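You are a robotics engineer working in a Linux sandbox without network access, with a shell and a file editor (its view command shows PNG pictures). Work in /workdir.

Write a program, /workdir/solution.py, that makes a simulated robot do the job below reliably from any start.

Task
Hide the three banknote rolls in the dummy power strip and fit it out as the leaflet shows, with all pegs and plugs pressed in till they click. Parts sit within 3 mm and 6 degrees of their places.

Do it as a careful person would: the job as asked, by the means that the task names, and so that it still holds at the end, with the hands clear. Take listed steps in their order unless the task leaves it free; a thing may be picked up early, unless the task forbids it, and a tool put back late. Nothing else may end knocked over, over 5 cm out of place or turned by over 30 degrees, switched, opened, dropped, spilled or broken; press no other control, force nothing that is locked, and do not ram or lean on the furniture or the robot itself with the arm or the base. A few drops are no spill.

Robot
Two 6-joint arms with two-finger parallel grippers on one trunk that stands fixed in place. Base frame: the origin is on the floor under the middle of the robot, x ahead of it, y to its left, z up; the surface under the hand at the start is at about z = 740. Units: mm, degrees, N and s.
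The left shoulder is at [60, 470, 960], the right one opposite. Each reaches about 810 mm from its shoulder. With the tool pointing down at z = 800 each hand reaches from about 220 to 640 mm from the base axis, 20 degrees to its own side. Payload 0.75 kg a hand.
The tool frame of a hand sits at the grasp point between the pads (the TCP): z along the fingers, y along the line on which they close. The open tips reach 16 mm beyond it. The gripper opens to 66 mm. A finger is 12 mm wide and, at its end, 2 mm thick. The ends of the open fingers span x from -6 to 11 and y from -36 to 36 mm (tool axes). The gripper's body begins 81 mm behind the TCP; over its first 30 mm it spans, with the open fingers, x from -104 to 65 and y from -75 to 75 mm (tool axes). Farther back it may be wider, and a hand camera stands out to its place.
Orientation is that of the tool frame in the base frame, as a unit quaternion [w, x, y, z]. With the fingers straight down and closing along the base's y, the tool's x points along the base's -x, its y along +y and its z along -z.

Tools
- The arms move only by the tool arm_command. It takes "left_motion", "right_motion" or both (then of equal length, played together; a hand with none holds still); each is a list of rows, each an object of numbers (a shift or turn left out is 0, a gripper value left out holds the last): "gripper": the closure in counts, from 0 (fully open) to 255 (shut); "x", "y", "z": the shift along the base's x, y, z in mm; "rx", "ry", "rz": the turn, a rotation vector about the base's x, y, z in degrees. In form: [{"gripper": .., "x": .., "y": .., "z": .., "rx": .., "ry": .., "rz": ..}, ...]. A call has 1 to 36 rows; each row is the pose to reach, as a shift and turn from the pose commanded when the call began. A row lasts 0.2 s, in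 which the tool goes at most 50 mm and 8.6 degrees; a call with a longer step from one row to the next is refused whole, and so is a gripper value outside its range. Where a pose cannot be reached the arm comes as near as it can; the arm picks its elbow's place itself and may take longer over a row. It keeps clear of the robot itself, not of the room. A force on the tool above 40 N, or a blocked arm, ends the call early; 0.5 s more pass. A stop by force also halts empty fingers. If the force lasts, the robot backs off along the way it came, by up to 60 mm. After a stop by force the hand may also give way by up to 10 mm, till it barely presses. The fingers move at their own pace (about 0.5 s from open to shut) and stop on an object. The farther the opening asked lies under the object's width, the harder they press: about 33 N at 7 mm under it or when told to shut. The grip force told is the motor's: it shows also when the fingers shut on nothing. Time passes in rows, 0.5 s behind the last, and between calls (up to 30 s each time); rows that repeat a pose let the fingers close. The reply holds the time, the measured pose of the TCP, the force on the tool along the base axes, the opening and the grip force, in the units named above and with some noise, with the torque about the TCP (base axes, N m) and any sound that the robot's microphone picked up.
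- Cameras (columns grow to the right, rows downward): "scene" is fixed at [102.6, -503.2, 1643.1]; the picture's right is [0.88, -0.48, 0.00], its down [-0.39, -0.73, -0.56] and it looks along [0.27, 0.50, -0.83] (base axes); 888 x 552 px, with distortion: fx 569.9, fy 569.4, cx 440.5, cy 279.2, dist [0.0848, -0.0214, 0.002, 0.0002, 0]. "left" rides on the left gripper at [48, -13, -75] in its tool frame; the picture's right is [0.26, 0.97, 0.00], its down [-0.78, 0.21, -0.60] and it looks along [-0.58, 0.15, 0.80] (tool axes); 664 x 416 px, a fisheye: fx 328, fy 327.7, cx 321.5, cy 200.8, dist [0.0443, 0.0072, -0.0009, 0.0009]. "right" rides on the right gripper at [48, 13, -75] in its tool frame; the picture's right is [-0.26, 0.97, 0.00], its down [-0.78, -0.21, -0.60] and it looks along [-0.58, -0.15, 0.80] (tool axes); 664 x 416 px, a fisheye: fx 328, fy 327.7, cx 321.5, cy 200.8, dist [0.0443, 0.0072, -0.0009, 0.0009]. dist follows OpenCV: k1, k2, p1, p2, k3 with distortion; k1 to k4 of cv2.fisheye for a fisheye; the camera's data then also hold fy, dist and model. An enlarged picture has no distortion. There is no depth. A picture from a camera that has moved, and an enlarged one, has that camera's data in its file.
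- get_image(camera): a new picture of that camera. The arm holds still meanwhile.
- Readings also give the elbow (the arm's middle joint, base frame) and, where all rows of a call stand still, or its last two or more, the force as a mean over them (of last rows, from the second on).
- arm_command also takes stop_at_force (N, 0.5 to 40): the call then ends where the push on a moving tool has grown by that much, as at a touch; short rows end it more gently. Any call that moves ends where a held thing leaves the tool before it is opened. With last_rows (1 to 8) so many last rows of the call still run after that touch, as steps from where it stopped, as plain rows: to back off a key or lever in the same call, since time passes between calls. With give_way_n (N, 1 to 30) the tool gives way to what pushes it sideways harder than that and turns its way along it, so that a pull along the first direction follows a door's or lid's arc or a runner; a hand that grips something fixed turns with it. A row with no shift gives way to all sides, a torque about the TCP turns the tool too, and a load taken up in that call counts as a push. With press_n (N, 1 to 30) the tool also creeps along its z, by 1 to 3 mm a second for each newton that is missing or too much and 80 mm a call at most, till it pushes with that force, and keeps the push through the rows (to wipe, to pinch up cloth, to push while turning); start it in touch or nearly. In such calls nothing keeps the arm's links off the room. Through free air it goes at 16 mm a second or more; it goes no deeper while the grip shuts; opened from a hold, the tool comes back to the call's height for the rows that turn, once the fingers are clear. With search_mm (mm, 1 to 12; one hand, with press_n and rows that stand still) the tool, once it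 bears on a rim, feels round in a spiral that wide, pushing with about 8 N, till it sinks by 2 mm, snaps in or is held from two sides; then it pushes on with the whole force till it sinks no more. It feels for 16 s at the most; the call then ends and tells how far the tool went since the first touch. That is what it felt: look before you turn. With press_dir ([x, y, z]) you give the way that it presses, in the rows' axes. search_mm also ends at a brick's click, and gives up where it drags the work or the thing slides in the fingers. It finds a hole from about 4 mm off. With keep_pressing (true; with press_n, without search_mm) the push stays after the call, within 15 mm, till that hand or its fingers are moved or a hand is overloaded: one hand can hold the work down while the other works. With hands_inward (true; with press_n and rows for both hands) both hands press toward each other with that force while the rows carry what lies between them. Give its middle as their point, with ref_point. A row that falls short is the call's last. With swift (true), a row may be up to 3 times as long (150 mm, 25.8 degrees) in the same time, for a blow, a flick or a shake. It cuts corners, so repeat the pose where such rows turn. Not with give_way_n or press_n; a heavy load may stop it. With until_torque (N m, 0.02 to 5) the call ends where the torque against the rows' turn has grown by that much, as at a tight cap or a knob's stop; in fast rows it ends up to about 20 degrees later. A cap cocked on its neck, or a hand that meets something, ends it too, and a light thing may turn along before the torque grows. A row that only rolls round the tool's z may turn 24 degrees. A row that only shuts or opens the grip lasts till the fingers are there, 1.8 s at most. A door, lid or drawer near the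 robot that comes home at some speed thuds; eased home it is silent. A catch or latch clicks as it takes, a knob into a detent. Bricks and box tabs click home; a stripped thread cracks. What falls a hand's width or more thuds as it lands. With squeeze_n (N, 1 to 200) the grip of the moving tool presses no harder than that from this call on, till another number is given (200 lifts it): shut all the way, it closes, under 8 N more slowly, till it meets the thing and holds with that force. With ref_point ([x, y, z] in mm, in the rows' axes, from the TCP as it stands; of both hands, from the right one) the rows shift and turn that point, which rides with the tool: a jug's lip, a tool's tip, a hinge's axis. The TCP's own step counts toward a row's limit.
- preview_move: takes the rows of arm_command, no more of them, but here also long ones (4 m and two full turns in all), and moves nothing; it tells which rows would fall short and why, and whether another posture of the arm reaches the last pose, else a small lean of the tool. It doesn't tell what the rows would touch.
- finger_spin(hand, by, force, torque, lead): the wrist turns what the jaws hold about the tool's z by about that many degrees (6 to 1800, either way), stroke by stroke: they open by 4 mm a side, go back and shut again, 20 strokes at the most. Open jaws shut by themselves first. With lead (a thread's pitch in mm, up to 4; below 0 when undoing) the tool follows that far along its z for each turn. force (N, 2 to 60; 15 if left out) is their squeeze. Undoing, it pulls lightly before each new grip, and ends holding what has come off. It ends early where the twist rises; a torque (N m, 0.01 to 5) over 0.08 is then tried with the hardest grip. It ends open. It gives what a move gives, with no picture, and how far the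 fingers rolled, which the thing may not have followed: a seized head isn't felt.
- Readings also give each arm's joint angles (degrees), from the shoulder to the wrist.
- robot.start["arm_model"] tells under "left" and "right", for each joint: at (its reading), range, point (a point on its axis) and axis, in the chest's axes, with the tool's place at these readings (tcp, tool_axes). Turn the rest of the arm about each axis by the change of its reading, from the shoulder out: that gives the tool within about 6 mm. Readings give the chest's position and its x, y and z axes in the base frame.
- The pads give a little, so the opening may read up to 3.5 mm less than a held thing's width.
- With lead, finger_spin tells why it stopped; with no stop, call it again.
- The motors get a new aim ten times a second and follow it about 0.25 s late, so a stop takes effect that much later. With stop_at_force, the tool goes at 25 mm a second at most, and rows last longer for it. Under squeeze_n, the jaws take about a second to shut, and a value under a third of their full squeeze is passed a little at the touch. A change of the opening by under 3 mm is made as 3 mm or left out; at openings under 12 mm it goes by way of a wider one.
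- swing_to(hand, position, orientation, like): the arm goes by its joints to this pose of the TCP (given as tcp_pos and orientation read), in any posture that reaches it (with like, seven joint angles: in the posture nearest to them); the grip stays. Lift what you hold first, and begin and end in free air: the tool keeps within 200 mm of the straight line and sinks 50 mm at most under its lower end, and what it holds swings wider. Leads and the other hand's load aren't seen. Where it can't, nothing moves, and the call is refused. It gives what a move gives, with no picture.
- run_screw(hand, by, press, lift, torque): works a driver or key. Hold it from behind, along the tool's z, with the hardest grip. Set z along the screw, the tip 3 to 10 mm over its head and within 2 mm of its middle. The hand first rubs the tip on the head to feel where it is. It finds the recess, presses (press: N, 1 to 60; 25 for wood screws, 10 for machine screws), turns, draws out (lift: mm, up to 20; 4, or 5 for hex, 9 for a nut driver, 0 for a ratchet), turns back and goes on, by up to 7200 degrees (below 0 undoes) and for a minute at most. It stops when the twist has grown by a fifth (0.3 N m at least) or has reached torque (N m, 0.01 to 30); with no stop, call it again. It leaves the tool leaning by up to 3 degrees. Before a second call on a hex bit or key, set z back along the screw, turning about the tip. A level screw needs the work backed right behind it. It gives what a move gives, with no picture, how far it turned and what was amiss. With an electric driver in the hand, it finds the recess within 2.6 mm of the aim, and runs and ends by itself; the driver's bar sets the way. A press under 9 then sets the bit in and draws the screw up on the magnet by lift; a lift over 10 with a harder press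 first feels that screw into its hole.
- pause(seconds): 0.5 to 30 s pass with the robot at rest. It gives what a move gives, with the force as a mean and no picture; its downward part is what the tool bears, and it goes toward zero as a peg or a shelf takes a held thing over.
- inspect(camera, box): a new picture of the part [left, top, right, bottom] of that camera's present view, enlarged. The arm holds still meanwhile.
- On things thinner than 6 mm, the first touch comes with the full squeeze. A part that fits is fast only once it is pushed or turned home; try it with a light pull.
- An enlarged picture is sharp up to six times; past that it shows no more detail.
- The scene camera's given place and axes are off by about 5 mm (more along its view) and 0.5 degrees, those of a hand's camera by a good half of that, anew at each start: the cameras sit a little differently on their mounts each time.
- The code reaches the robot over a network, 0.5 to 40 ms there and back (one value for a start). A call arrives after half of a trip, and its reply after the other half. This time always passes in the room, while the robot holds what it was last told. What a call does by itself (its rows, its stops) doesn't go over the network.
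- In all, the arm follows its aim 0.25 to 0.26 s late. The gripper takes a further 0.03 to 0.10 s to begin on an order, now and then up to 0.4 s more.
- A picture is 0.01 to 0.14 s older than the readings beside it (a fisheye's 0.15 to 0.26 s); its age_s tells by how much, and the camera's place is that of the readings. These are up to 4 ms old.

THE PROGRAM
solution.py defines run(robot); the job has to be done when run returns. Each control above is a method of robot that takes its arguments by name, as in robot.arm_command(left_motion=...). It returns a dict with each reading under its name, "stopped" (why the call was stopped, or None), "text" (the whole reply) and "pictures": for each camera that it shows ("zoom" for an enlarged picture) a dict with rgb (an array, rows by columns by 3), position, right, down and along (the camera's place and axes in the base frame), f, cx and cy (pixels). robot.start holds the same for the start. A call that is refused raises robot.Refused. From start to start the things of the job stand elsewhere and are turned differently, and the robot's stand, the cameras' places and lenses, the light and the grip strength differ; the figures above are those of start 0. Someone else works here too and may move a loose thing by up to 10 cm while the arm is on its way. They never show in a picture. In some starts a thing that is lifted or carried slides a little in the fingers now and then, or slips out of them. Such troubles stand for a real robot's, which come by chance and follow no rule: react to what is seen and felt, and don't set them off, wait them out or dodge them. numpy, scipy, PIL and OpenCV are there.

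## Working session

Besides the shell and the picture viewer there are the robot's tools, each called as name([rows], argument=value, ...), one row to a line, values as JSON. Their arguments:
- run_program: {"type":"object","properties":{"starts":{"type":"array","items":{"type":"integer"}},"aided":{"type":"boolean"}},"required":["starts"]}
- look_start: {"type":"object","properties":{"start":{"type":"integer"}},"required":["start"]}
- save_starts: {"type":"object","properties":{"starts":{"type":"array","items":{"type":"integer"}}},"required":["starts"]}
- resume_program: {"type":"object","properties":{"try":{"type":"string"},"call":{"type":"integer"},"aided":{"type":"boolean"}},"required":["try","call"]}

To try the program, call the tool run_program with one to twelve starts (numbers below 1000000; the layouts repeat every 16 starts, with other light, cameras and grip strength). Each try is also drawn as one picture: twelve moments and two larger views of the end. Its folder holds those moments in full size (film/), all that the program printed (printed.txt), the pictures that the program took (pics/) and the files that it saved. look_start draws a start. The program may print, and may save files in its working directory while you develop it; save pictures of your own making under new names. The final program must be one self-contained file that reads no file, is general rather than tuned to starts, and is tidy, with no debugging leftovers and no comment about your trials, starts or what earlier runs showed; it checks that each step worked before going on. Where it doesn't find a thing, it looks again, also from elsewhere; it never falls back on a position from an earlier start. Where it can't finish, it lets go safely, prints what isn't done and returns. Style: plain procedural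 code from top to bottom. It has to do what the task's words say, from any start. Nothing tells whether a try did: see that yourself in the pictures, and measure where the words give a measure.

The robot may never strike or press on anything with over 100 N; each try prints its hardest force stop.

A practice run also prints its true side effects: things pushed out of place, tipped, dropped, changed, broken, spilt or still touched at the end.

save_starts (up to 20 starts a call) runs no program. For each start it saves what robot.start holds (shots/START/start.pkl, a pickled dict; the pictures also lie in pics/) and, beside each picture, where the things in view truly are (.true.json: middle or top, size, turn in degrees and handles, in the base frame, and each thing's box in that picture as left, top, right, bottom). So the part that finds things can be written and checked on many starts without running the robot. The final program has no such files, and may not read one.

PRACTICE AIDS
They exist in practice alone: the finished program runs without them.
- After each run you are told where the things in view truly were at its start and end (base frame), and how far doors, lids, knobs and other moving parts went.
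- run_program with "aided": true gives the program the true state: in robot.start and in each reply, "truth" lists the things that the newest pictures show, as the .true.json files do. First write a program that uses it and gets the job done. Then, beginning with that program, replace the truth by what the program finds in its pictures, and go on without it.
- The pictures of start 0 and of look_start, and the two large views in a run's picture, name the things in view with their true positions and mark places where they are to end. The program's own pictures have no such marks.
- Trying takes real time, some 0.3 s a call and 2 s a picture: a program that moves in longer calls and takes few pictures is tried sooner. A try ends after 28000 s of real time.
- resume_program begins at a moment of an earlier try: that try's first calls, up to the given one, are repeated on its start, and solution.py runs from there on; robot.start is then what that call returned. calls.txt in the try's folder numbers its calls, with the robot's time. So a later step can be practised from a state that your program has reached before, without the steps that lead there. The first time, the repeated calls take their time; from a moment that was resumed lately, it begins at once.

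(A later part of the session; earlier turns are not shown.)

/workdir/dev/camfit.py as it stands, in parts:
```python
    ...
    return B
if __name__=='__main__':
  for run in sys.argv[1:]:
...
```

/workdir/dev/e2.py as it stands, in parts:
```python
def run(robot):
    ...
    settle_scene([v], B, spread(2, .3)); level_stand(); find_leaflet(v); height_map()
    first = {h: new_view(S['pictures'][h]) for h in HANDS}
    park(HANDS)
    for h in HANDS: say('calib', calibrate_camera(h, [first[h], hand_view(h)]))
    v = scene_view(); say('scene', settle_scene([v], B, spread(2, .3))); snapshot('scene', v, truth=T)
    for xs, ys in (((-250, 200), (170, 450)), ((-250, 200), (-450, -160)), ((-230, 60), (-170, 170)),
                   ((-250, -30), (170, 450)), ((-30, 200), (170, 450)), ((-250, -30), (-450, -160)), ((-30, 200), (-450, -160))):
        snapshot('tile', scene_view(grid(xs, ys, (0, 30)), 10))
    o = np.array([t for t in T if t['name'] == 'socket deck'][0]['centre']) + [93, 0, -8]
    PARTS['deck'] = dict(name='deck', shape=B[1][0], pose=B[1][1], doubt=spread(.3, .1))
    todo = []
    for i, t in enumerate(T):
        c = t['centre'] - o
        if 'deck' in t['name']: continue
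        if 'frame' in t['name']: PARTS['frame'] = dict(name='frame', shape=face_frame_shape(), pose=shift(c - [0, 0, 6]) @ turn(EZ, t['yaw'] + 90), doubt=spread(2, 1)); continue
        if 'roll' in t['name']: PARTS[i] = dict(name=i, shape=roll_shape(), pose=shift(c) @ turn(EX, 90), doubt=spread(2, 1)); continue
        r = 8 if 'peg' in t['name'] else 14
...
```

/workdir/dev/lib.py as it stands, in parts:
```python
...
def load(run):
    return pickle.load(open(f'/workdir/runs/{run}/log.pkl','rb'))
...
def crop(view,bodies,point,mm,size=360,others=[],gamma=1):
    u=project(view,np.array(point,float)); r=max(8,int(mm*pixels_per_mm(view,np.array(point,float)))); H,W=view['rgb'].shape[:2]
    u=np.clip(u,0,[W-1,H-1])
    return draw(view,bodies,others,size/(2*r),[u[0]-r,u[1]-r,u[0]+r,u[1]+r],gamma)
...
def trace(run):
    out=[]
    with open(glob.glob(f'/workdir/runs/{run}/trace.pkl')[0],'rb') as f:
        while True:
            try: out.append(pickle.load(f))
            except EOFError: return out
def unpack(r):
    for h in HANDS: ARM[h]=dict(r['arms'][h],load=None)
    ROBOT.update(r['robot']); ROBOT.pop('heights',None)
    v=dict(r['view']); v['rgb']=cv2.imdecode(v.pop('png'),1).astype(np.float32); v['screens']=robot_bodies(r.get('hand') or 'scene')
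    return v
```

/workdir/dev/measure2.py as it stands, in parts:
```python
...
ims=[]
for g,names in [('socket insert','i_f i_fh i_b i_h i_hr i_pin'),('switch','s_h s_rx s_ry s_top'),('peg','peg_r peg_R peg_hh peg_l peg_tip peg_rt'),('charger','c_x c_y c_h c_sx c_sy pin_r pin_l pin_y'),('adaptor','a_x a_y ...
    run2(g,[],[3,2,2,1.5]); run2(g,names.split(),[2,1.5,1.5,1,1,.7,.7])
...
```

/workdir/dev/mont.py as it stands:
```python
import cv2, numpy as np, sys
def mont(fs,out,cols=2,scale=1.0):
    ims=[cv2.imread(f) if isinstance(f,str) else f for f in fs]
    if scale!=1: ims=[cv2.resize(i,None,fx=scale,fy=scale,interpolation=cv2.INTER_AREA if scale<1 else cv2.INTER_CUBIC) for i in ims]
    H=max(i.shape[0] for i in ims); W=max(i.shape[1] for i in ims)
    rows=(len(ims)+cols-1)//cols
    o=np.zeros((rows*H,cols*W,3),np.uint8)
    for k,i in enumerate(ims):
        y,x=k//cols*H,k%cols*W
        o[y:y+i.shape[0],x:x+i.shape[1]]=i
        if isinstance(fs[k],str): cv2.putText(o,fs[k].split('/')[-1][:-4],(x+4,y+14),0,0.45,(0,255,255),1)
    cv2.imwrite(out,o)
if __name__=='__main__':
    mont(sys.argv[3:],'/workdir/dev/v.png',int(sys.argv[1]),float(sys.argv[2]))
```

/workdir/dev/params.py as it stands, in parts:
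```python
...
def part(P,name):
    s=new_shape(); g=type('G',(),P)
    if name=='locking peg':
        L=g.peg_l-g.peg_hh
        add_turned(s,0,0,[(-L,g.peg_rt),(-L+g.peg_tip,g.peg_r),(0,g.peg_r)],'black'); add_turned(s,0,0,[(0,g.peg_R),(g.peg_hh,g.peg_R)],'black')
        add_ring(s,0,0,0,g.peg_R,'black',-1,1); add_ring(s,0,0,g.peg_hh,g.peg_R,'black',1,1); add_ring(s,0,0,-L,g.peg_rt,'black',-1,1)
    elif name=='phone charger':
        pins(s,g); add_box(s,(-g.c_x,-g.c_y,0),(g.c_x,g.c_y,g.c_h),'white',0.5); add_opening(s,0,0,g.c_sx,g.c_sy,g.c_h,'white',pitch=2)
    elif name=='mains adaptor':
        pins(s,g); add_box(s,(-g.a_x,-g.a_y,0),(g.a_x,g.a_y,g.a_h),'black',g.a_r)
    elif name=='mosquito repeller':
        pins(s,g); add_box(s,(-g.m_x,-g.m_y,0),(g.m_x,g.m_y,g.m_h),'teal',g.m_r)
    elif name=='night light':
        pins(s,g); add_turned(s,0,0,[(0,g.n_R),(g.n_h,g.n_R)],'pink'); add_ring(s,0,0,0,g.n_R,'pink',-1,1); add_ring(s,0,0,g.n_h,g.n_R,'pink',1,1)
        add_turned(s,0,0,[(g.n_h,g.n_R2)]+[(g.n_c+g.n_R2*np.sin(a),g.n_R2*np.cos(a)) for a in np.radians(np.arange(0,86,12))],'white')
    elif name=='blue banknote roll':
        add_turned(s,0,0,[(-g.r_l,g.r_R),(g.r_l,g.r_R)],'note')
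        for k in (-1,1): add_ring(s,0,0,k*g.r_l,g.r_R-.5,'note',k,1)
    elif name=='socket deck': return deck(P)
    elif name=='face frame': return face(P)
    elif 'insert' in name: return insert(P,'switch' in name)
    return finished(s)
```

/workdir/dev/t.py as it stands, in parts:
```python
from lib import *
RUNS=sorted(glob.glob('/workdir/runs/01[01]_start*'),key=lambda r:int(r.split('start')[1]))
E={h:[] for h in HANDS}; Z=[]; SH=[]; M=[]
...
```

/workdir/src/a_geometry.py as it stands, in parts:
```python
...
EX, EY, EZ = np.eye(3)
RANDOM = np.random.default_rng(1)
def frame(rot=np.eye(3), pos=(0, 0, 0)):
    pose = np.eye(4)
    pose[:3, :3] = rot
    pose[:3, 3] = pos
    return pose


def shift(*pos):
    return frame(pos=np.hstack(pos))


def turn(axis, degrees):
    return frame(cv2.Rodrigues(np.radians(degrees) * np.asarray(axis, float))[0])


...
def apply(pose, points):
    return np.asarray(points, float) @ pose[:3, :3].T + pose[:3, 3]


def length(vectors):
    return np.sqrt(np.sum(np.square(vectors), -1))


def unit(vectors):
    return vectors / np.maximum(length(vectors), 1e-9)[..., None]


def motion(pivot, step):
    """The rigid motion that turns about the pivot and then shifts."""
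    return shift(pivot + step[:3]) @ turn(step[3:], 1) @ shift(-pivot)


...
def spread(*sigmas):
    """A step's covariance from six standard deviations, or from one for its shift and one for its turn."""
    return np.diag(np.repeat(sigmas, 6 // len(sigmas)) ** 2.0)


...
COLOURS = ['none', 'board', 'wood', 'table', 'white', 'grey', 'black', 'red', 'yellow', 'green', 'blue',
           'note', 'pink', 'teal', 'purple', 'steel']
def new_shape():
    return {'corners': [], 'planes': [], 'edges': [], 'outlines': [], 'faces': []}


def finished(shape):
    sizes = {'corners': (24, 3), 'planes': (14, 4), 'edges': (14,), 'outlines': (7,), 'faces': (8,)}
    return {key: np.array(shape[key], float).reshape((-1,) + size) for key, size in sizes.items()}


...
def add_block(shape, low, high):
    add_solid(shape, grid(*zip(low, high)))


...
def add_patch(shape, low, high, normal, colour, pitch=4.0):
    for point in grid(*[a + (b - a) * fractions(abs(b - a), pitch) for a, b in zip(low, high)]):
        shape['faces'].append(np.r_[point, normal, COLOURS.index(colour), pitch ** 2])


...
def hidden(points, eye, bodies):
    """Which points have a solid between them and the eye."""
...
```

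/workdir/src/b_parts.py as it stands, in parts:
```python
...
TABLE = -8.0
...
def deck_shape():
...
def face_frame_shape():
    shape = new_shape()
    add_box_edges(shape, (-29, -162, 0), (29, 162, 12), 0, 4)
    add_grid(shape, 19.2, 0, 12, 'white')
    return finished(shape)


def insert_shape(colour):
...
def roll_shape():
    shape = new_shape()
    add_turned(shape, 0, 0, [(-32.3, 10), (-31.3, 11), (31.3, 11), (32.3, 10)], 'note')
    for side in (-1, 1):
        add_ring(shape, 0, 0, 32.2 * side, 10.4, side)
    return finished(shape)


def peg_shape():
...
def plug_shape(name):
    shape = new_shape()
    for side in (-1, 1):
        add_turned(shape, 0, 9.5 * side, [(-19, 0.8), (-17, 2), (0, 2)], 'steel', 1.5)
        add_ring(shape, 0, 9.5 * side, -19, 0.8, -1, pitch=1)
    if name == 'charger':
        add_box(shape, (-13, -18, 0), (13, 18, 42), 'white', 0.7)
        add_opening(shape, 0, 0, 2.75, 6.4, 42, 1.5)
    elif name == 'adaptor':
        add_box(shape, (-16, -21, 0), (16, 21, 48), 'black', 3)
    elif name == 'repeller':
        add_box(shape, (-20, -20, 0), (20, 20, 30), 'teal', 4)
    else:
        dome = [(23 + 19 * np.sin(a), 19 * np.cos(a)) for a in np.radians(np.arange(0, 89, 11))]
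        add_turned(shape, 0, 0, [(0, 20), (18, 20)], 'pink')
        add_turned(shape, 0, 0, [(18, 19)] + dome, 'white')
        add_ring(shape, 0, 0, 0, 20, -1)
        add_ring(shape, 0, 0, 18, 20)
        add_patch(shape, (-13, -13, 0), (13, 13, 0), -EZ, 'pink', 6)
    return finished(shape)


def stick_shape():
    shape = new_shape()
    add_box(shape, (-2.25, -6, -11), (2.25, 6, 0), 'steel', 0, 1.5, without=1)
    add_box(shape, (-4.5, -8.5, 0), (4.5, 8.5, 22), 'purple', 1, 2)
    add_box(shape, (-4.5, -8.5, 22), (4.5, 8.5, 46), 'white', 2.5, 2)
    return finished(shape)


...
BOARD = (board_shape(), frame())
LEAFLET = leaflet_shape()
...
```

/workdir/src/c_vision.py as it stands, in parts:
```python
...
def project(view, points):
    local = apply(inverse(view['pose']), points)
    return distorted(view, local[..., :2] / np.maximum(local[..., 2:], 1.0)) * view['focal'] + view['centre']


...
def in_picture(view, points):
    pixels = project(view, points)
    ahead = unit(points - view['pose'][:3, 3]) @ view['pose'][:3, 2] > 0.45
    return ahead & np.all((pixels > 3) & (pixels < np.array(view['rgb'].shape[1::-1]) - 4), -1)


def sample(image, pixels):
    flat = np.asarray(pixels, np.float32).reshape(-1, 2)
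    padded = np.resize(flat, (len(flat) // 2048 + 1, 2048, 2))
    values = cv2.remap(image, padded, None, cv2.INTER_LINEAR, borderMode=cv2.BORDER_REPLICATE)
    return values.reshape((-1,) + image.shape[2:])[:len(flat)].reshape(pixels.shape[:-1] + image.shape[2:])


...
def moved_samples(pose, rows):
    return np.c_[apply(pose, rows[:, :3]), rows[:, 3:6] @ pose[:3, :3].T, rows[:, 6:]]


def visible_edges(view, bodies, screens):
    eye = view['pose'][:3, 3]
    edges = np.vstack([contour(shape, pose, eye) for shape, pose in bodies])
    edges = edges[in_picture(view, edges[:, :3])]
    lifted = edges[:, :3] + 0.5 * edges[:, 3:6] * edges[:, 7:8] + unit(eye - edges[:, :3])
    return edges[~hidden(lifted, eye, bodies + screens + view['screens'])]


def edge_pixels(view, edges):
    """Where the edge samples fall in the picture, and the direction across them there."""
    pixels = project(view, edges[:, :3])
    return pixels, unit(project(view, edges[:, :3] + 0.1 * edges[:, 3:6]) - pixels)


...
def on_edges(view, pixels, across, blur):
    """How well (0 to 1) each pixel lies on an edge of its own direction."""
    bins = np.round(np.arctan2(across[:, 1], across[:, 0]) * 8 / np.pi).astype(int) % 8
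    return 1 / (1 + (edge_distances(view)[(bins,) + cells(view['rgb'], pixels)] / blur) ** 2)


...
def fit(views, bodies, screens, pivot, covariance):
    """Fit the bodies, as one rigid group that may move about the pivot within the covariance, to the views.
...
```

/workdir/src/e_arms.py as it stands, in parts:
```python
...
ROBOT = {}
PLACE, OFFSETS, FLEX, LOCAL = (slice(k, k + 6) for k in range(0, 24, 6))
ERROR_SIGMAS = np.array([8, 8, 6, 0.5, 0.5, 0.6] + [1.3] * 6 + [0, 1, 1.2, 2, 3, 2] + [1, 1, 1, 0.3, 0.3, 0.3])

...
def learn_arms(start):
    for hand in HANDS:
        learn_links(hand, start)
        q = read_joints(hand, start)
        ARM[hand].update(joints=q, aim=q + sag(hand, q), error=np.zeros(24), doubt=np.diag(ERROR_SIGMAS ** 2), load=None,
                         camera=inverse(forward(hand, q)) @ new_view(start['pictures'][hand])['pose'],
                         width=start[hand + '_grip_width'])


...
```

View /workdir/dev/v.png

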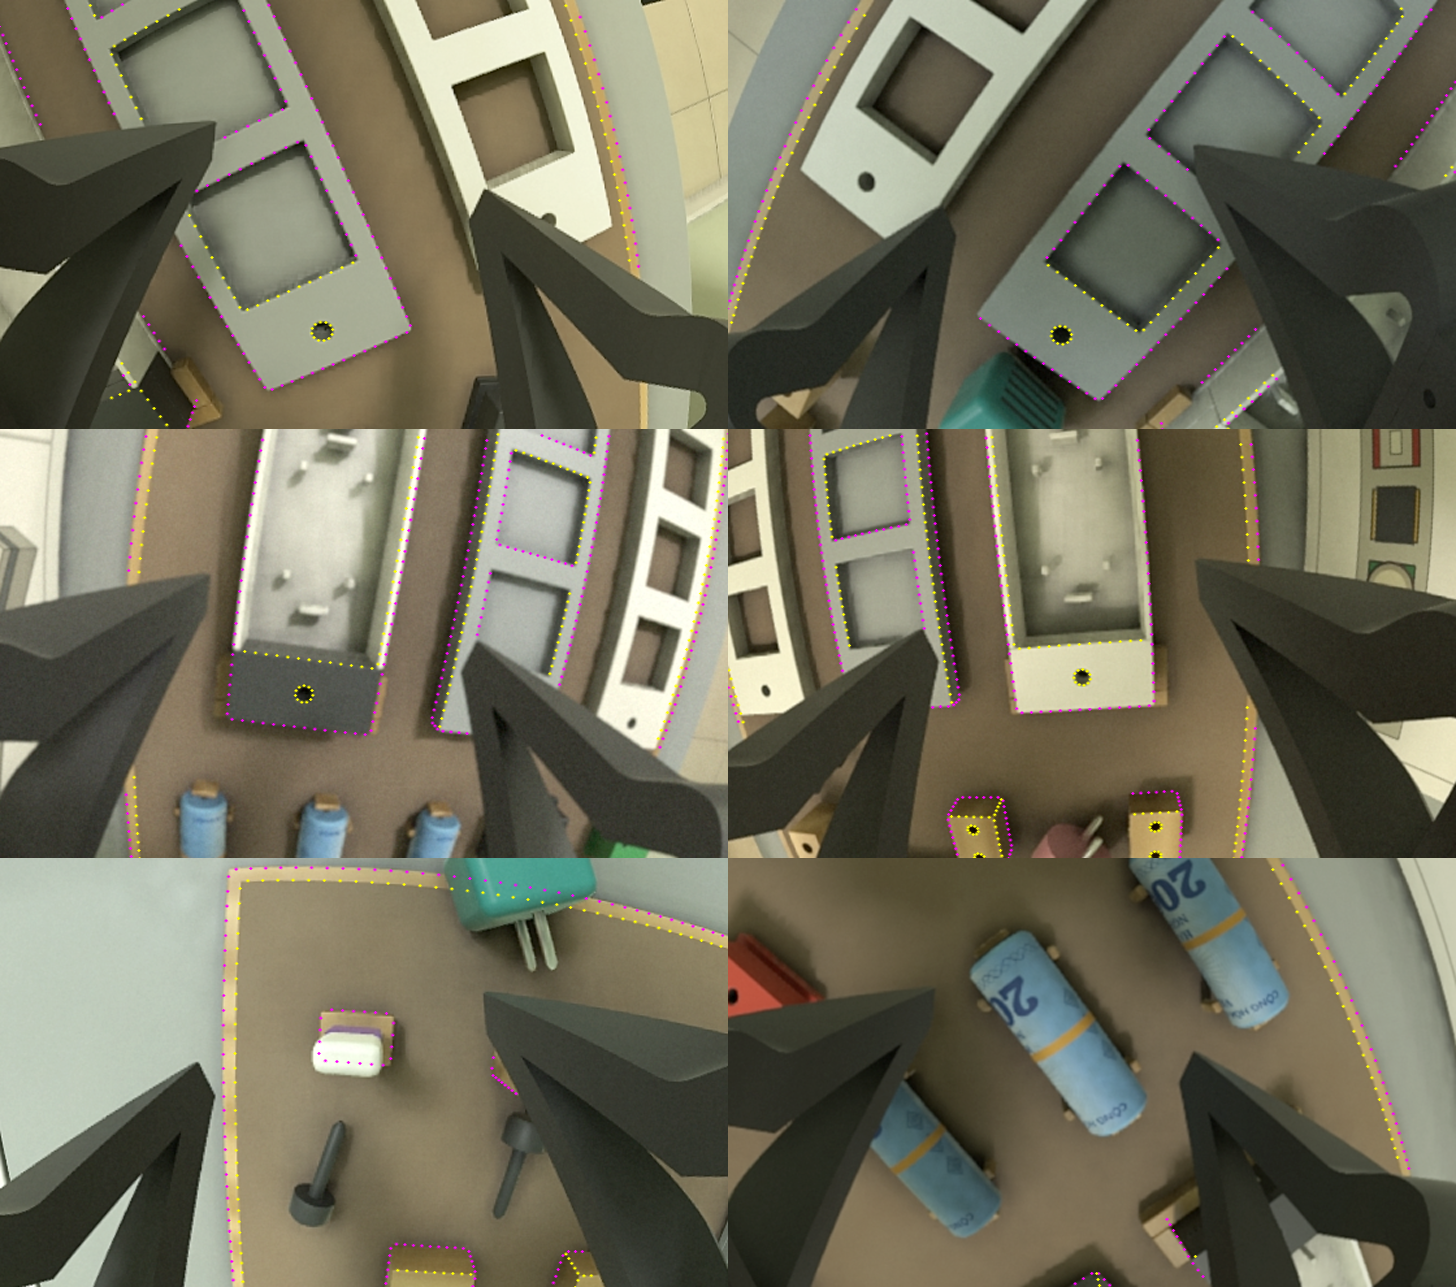

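```bash
cd /workdir; python3 - <<'E'
s=open('src/e_arms.py').read()
s=s.replace("ERROR_SIGMAS = np.array([8, 8, 6, 0.5, 0.5, 0.6] + [1.3] * 6 + [0, 1, 1.2, 2, 3, 2] + [1, 1, 1, 0.3, 0.3, 0.3])",
"""ERROR_MEANS = np.r_[np.zeros(12), 0, -0.3, 0.5, 1.7, 1.7, 0, np.zeros(6)]
ERROR_SIGMAS = np.r_[8, 7, 7, 0.3, 0.3, 0.5, 0.9, 0.9, 0.8, 2.3, 1.4, 2.5, 0, 0.7, 0.7, 0.8, 1, 0, 0.9, 0.9, 0.9, 0.25, 0.25, 0.25]""")
s=s.replace("error=np.zeros(24), doubt","error=ERROR_MEANS, doubt")
open('src/e_arms.py','w').write(s)
E
cat > dev/label.py <<'E'
from lib import *
RUNS=[r.split('/')[-1] for r in sorted(glob.glob('/workdir/runs/01[01]_start*'),key=lambda r:int(r.split('start')[1]))]
def shapes():
    return {'switch insert':insert_shape('black'),**{c+' socket insert':insert_shape(c) for c in ('red','yellow','green','blue')},'locking peg':peg_shape(),
 'phone charger':plug_shape('charger'),'mains adaptor':plug_shape('adaptor'),'night light':plug_shape('light'),'mosquito repeller':plug_shape('repeller'),'roll':roll_shape(),'stick':stick_shape()}
if __name__=='__main__':
  SH=shapes(); out=[]
  for run in RUNS:
    R=trace(run); T=R[0]['truth']; o=np.array([t for t in T if t['name']=='socket deck'][0]['centre'])+[93,0,-8]
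    T=T+[dict(name='roll',centre=o+[-20,245,11],tilt=90,yaw=90),dict(name='stick',centre=o+[-170,-365,13+17.5],tilt=0,yaw=0)]
    for t in T:
        if t['name'] not in SH: continue
        c=t['centre']-o; idx=[i for i,r in enumerate(R) if r['tag']==t['name'] and length(r['centre'][:2]-c[:2])<1]
        if not idx: continue
        V=[unpack(R[i]) for i in idx]; sh=SH[t['name']]; z=sh['corners'][...,2]; mid=np.array([0,0,(z.min()+z.max())/2])
        cand=[]
        rolls=(0,) if t['name'] in('locking peg','roll') else np.arange(0,180,15) if 'light' in t['name'] and t['tilt'] else (0,90)
        for roll in rolls:
          for yaw in np.arange(0,360,10 if t['tilt'] else 360)+t['yaw']:
            P=shift(c)@turn(EZ,yaw)@turn(EY,t['tilt'])@turn(EZ,roll-(yaw-t['yaw'] if t['tilt']<40 else 0))@shift(-mid)
            sc=0
            for v in V:
                e=visible_edges(v,[(sh,P)],[]) if t['tilt']<40 or (yaw-t['yaw'])%90==0 or 'light' in t['name'] or 1 else []
                if len(e): sc+=np.sum((on_edges(v,*edge_pixels(v,e),3)-.35)*e[:,6])
            cand.append((sc,P))
        cand.sort(key=lambda a:-a[0]); res=[]
        for sc,P in cand[:4]:
            st,inf,n,share=fit(V,[(sh,P)],[BOARD],c,spread(1.5,1.5,1,2,2,5)); res.append((share,motion(c,st)@P,st))
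        share,P,st=max(res,key=lambda a:a[0])
        out.append(dict(run=run,name=t['name'],idx=idx,pose=P,share=share,truth=t,st=st))
    print(run,' '.join('%s:%.2f'%(x['name'][:4],x['share']) for x in out if x['run']==run),flush=True)
  pickle.dump(out,open('labels.pkl','wb'))
E
cd dev; time python3 label.py
```

```text
010_start0 swit:0.48 red :0.95 yell:0.88 gree:0.90 blue:0.94 lock:0.91 lock:0.93 phon:0.88 main:0.83 nigh:0.70 mosq:0.72 roll:0.96 stic:0.89
011_start1 swit:0.94 red :0.99 yell:0.92 gree:0.71 blue:0.98 lock:0.84 lock:0.89 phon:0.93 main:0.95 nigh:0.84 mosq:0.79 roll:0.96 stic:0.71
011_start2 swit:0.82 red :0.87 yell:0.97 gree:0.99 blue:1.00 lock:0.82 lock:0.90 phon:0.92 main:0.84 nigh:0.82 mosq:0.76 roll:0.99 stic:0.74
011_start3 swit:0.83 red :0.65 yell:0.99 gree:0.72 blue:1.00 lock:0.93 lock:0.89 phon:0.91 main:0.79 nigh:0.90 mosq:0.91 roll:1.00 stic:0.91
011_start4 swit:0.94 red :0.91 yell:0.91 gree:0.70 blue:0.99 lock:0.88 lock:0.87 phon:0.82 main:0.87 nigh:0.84 mosq:0.88 roll:0.95 stic:0.74
011_start5 swit:0.77 red :0.99 yell:0.65 gree:0.53 blue:0.88 lock:0.94 lock:0.88 phon:0.80 main:0.87 nigh:0.81 mosq:0.91 roll:0.94 stic:0.74
011_start6 swit:0.91 red :0.80 yell:0.94 gree:0.96 blue:1.00 lock:0.82 lock:0.89 phon:0.79 main:0.72 nigh:0.79 mosq:0.80 roll:0.96 stic:0.78
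011_start7 swit:0.57 red :0.86 yell:0.86 gree:0.71 blue:0.93 lock:0.94 lock:0.95 phon:0.99 main:0.85 nigh:0.79 mosq:0.76 roll:0.95 stic:0.76
010_start9 swit:0.77 red :0.95 yell:0.90 gree:0.62 blue:0.90 lock:0.94 lock:0.83 phon:0.90 main:0.86 nigh:0.69 mosq:0.62 roll:1.00 stic:0.47
011_start10 swit:0.89 red :0.96 yell:0.98 gree:0.92 blue:0.98 lock:0.89 lock:0.85 phon:0.95 main:0.89 nigh:0.87 mosq:0.91 roll:0.99 stic:0.92
011_start11 swit:0.68 red :0.89 yell:0.59 gree:0.52 blue:0.89 lock:0.90 lock:0.88 phon:0.91 main:1.00 nigh:0.89 mosq:0.82 roll:0.96 stic:0.77
011_start13 swit:0.81 red :1.00 yell:0.97 gree:0.63 blue:1.00 lock:0.90 lock:0.93 phon:0.77 main:0.92 nigh:0.87 mosq:0.94 roll:0.97 stic:0.76
011_start14 swit:0.47 red :0.92 yell:0.95 gree:0.80 blue:0.69 lock:0.87 lock:0.92 phon:0.83 main:0.75 nigh:0.77 mosq:0.84 roll:0.99 stic:0.81
011_start15 swit:0.82 red :0.92 yell:0.44 gree:0.23 blue:0.96 lock:0.92 lock:0.92 phon:0.82 main:0.72 nigh:0.89 mosq:0.86 roll:0.89 stic:0.78
real	0m44.161s
user	0m43.965s
sys	0m0.749s
```

```bash
cd /workdir/dev; cat > show.py <<'E'
from label import *
SH=shapes(); Lb=pickle.load(open('labels.pkl','rb')); ims=[]; TR={}
names=sys.argv[2].split(','); N=int(sys.argv[1])
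for n in names:
    xs=[x for x in Lb if n in x['name']]
    for x in [xs[i] for i in np.linspace(int(sys.argv[3]) if len(sys.argv)>3 else 0,len(xs)-1,N).astype(int)]:
        R=TR.setdefault(x['run'],None) or trace(x['run']); TR[x['run']]=R
        v=unpack(R[x['idx'][-1]]); sh=SH[x['name']]; z=sh['corners'][...,2]
        ims.append(crop(v,[(sh,x['pose'])],apply(x['pose'],[0,0,(z.min()+z.max())/2]),26 if 'peg' in n else 38,250,[BOARD],.75)[:250,:250])
mont(ims,'v.png',N,1)
E
python3 show.py 6 switch,green,charger,night,repel,stick 1
```

```text
(no output)
```

View /workdir/dev/v.png

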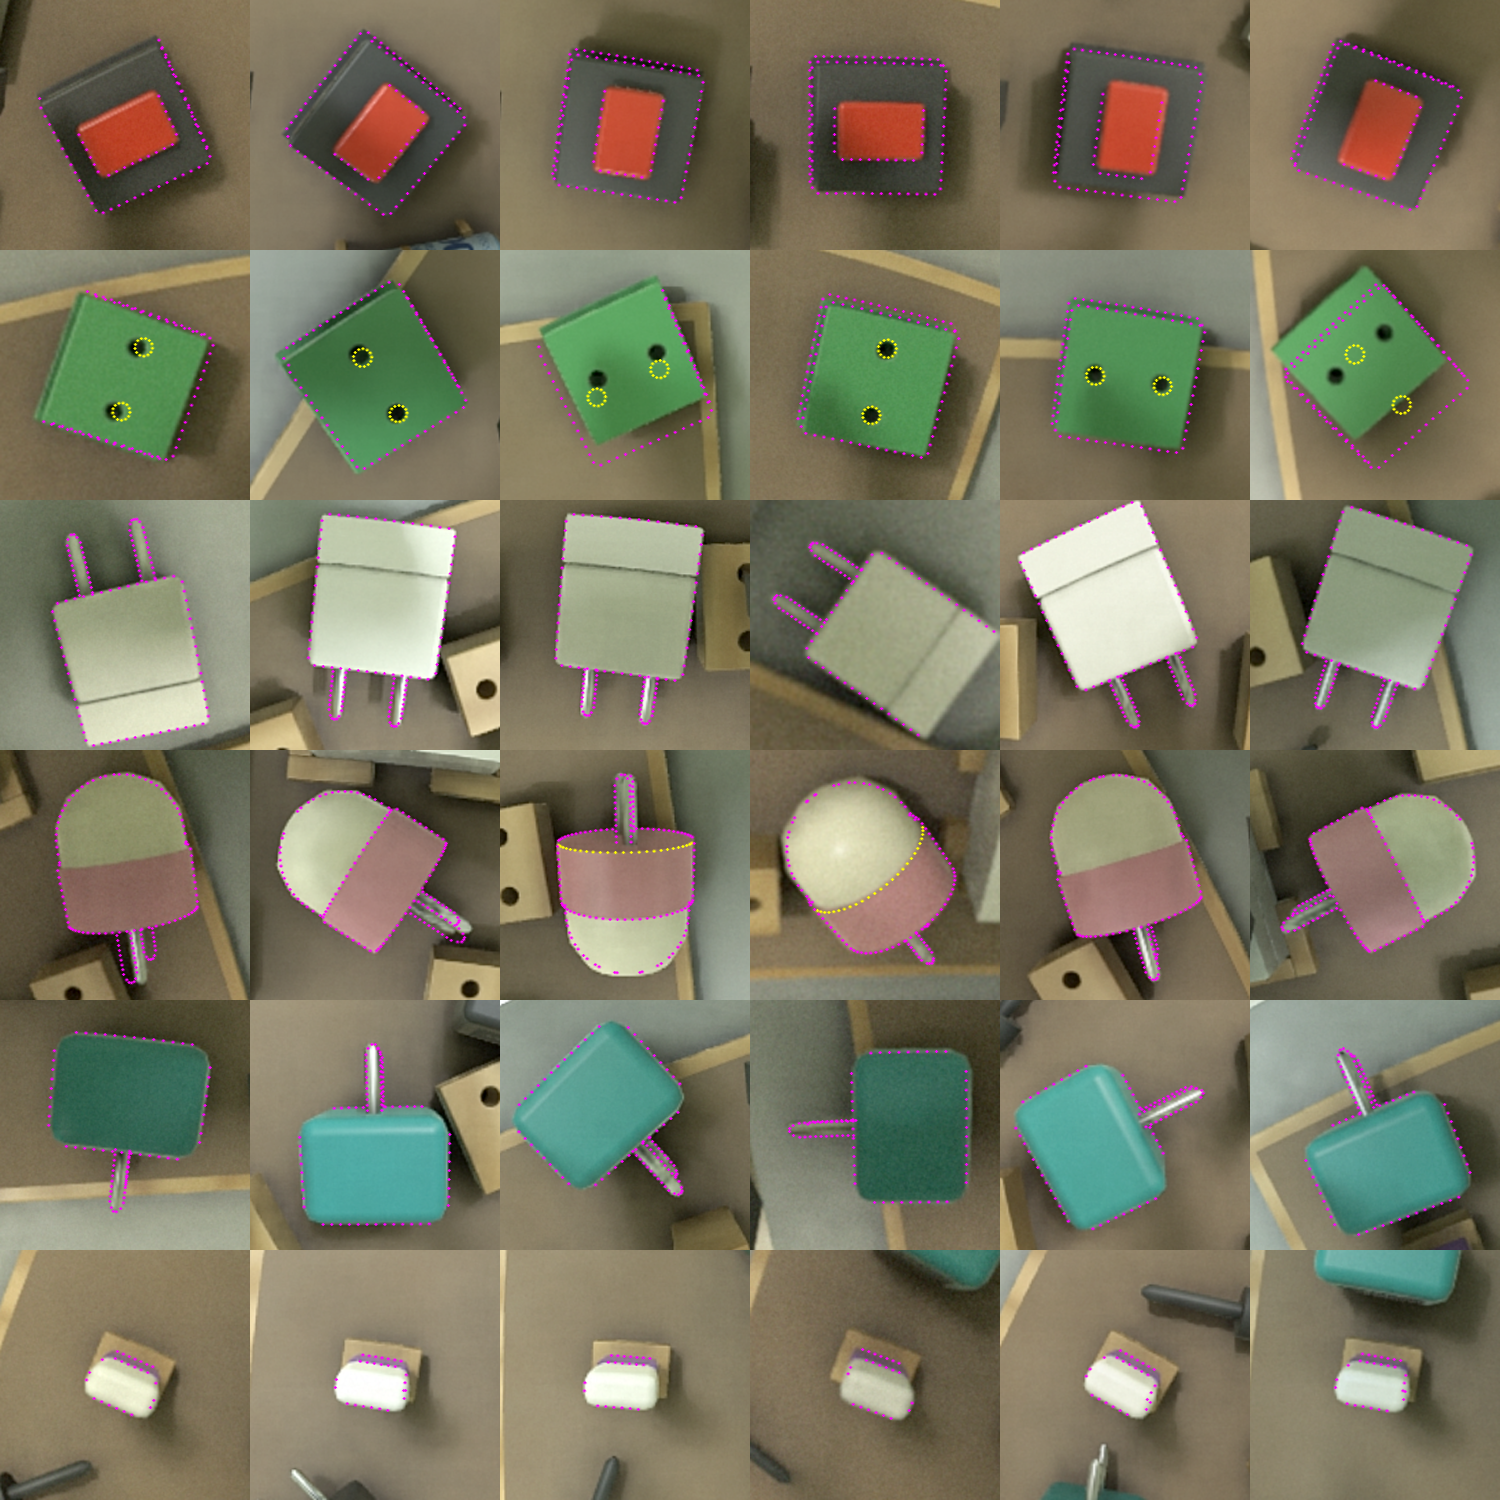

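```bash
cd /workdir/dev; cat > colours.py <<'E'
from label import *
import collections
SH=shapes(); Lb=pickle.load(open('labels.pkl','rb')); D=collections.defaultdict(list)
tb=new_shape(); add_block(tb,(0,0,-50),(1,1,-49)); add_patch(tb,(92,-520,TABLE),(300,-260,TABLE),EZ,'table',20); add_patch(tb,(92,300,TABLE),(300,520,TABLE),EZ,'table',20); add_patch(tb,(-230,-500,TABLE),(80,-430,TABLE),EZ,'table',20);add_patch(tb,(-230,430,TABLE),(80,500,TABLE),EZ,'table',20); tb=finished(tb)
def vis(v,b,scr):
    f=moved_samples(b[1],b[0]['faces']); eye=v['pose'][:3,3]; s=unit(eye-f[:,:3])
    f=f[(np.sum(s*f[:,3:6],1)>.3)&in_picture(v,f[:,:3])]
    return f[~hidden(f[:,:3]+1.5*unit(eye-f[:,:3]),eye,[b]+scr+v['screens'])] if len(f) else f
BC=[]
for run in RUNS:
    R=trace(run); xs=[x for x in Lb if x['run']==run]; allb=[(SH[x['name']],x['pose']) for x in xs]; dk=(deck_shape(),shift(-93,0,0)); fr=(face_frame_shape(),shift(-185,0,0))
    for i,r in enumerate(R):
        if i in (0,4,5,6,7): continue
        v=unpack(r); scr=[(LEAFLET,ROBOT['leaflet']),BOARD,dk,fr]; f=vis(v,BOARD,scr+allb); fb=f[f[:,6]==1]
        if len(fb)<15: continue
        lg=np.log(cv2.blur(v['rgb'],(3,3))+10); ref=np.median(sample(lg,project(v,fb[:,:3])),0); BC.append(ref)
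        items=[f,vis(v,(tb,frame()),scr+allb),vis(v,dk,scr+allb)]
        for x,b in zip(xs,allb):
            if i in x['idx'] or r['tag']=='tile':
                c=apply(b[1],b[0]['faces'][:,:3].mean(0))
                if not in_picture(v,c): continue
                st,_,n,share=fit([v],[b],scr,c,spread(2,1))
                if share>.7: items.append(vis(v,(b[0],motion(c,st)@b[1]),scr))
        for f in items:
            for k in np.unique(f[:,6]).astype(int):
                g=f[f[:,6]==k]; g=g[RANDOM.permutation(len(g))[:25]]
                if len(g)>3: D[COLOURS[k]].append(sample(lg,project(v,g[:,:3]))-ref)
D={k:np.vstack(v) for k,v in D.items()}; pickle.dump(D,open('colours.pkl','wb'))
print('board rgb',np.exp(np.percentile(BC,[2,50,98],axis=0))-10)
im=np.full((700,1400,3),255,np.uint8)
col=dict(board=(40,70,110),wood=(90,170,220),table=(150,150,150),white=(255,200,120),grey=(90,90,90),black=(0,0,0),red=(0,0,255),yellow=(0,220,255),green=(0,170,0),blue=(255,0,0),note=(255,160,60),pink=(200,120,255),teal=(160,170,0),purple=(160,0,140),steel=(0,255,0))
pts=[]
for k,a in D.items():
    f=np.c_[a[:,0]-a[:,1],a[:,2]-a[:,1],a.mean(1)]
    print('%-7s'%k,len(f),np.median(f,0),(np.percentile(f,90,0)-np.percentile(f,10,0))/2.56)
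    pts+=[(p,k) for p in f[RANDOM.permutation(len(f))[:900]]]
for j in RANDOM.permutation(len(pts)):
    p,k=pts[j]; cv2.circle(im,(int(330+p[0]*260),int(350-p[1]*260)),1,col[k],-1); cv2.circle(im,(int(1050+(p[0]-p[1])*170),int(400-p[2]*240)),1,col[k],-1)
cv2.imwrite('v.png',im)
E
python3 colours.py
```

```text
board rgb [[ 70.16  61.89  41.65]
 [ 95.19  84.05  61.19]
 [129.13 109.88  77.26]]
board   12777 [ 0.   -0.01  0.  ] [0.02 0.05 0.25]
table   8717 [-0.17  0.15  0.45] [0.02 0.05 0.23]
grey    6128 [-0.17  0.17  0.51] [0.02 0.04 0.23]
black   4371 [-0.16  0.15 -0.44] [0.04 0.06 0.27]
red     2057 [ 0.84 -0.01 -0.1 ] [0.11 0.07 0.19]
yellow  975 [ 0.04 -0.97  0.21] [0.02 0.12 0.17]
green   1050 [-0.79 -0.32 -0.03] [0.04 0.03 0.19]
blue    1150 [-0.62  0.63  0.07] [0.04 0.04 0.18]
note    1400 [-0.37  0.35  0.35] [0.09 0.09 0.23]
wood    6695 [ 0.05 -0.22  0.1 ] [0.03 0.08 0.47]
steel   3772 [-0.14  0.08  0.22] [0.06 0.07 0.34]
white   2590 [-0.13  0.08  0.7 ] [0.02 0.07 0.22]
pink    1100 [0.22 0.23 0.42] [0.03 0.04 0.21]
teal    950 [-0.87  0.17  0.16] [0.12 0.04 0.27]
purple  180 [ 0.19  0.65 -0.11] [0.03 0.11 0.22]
```

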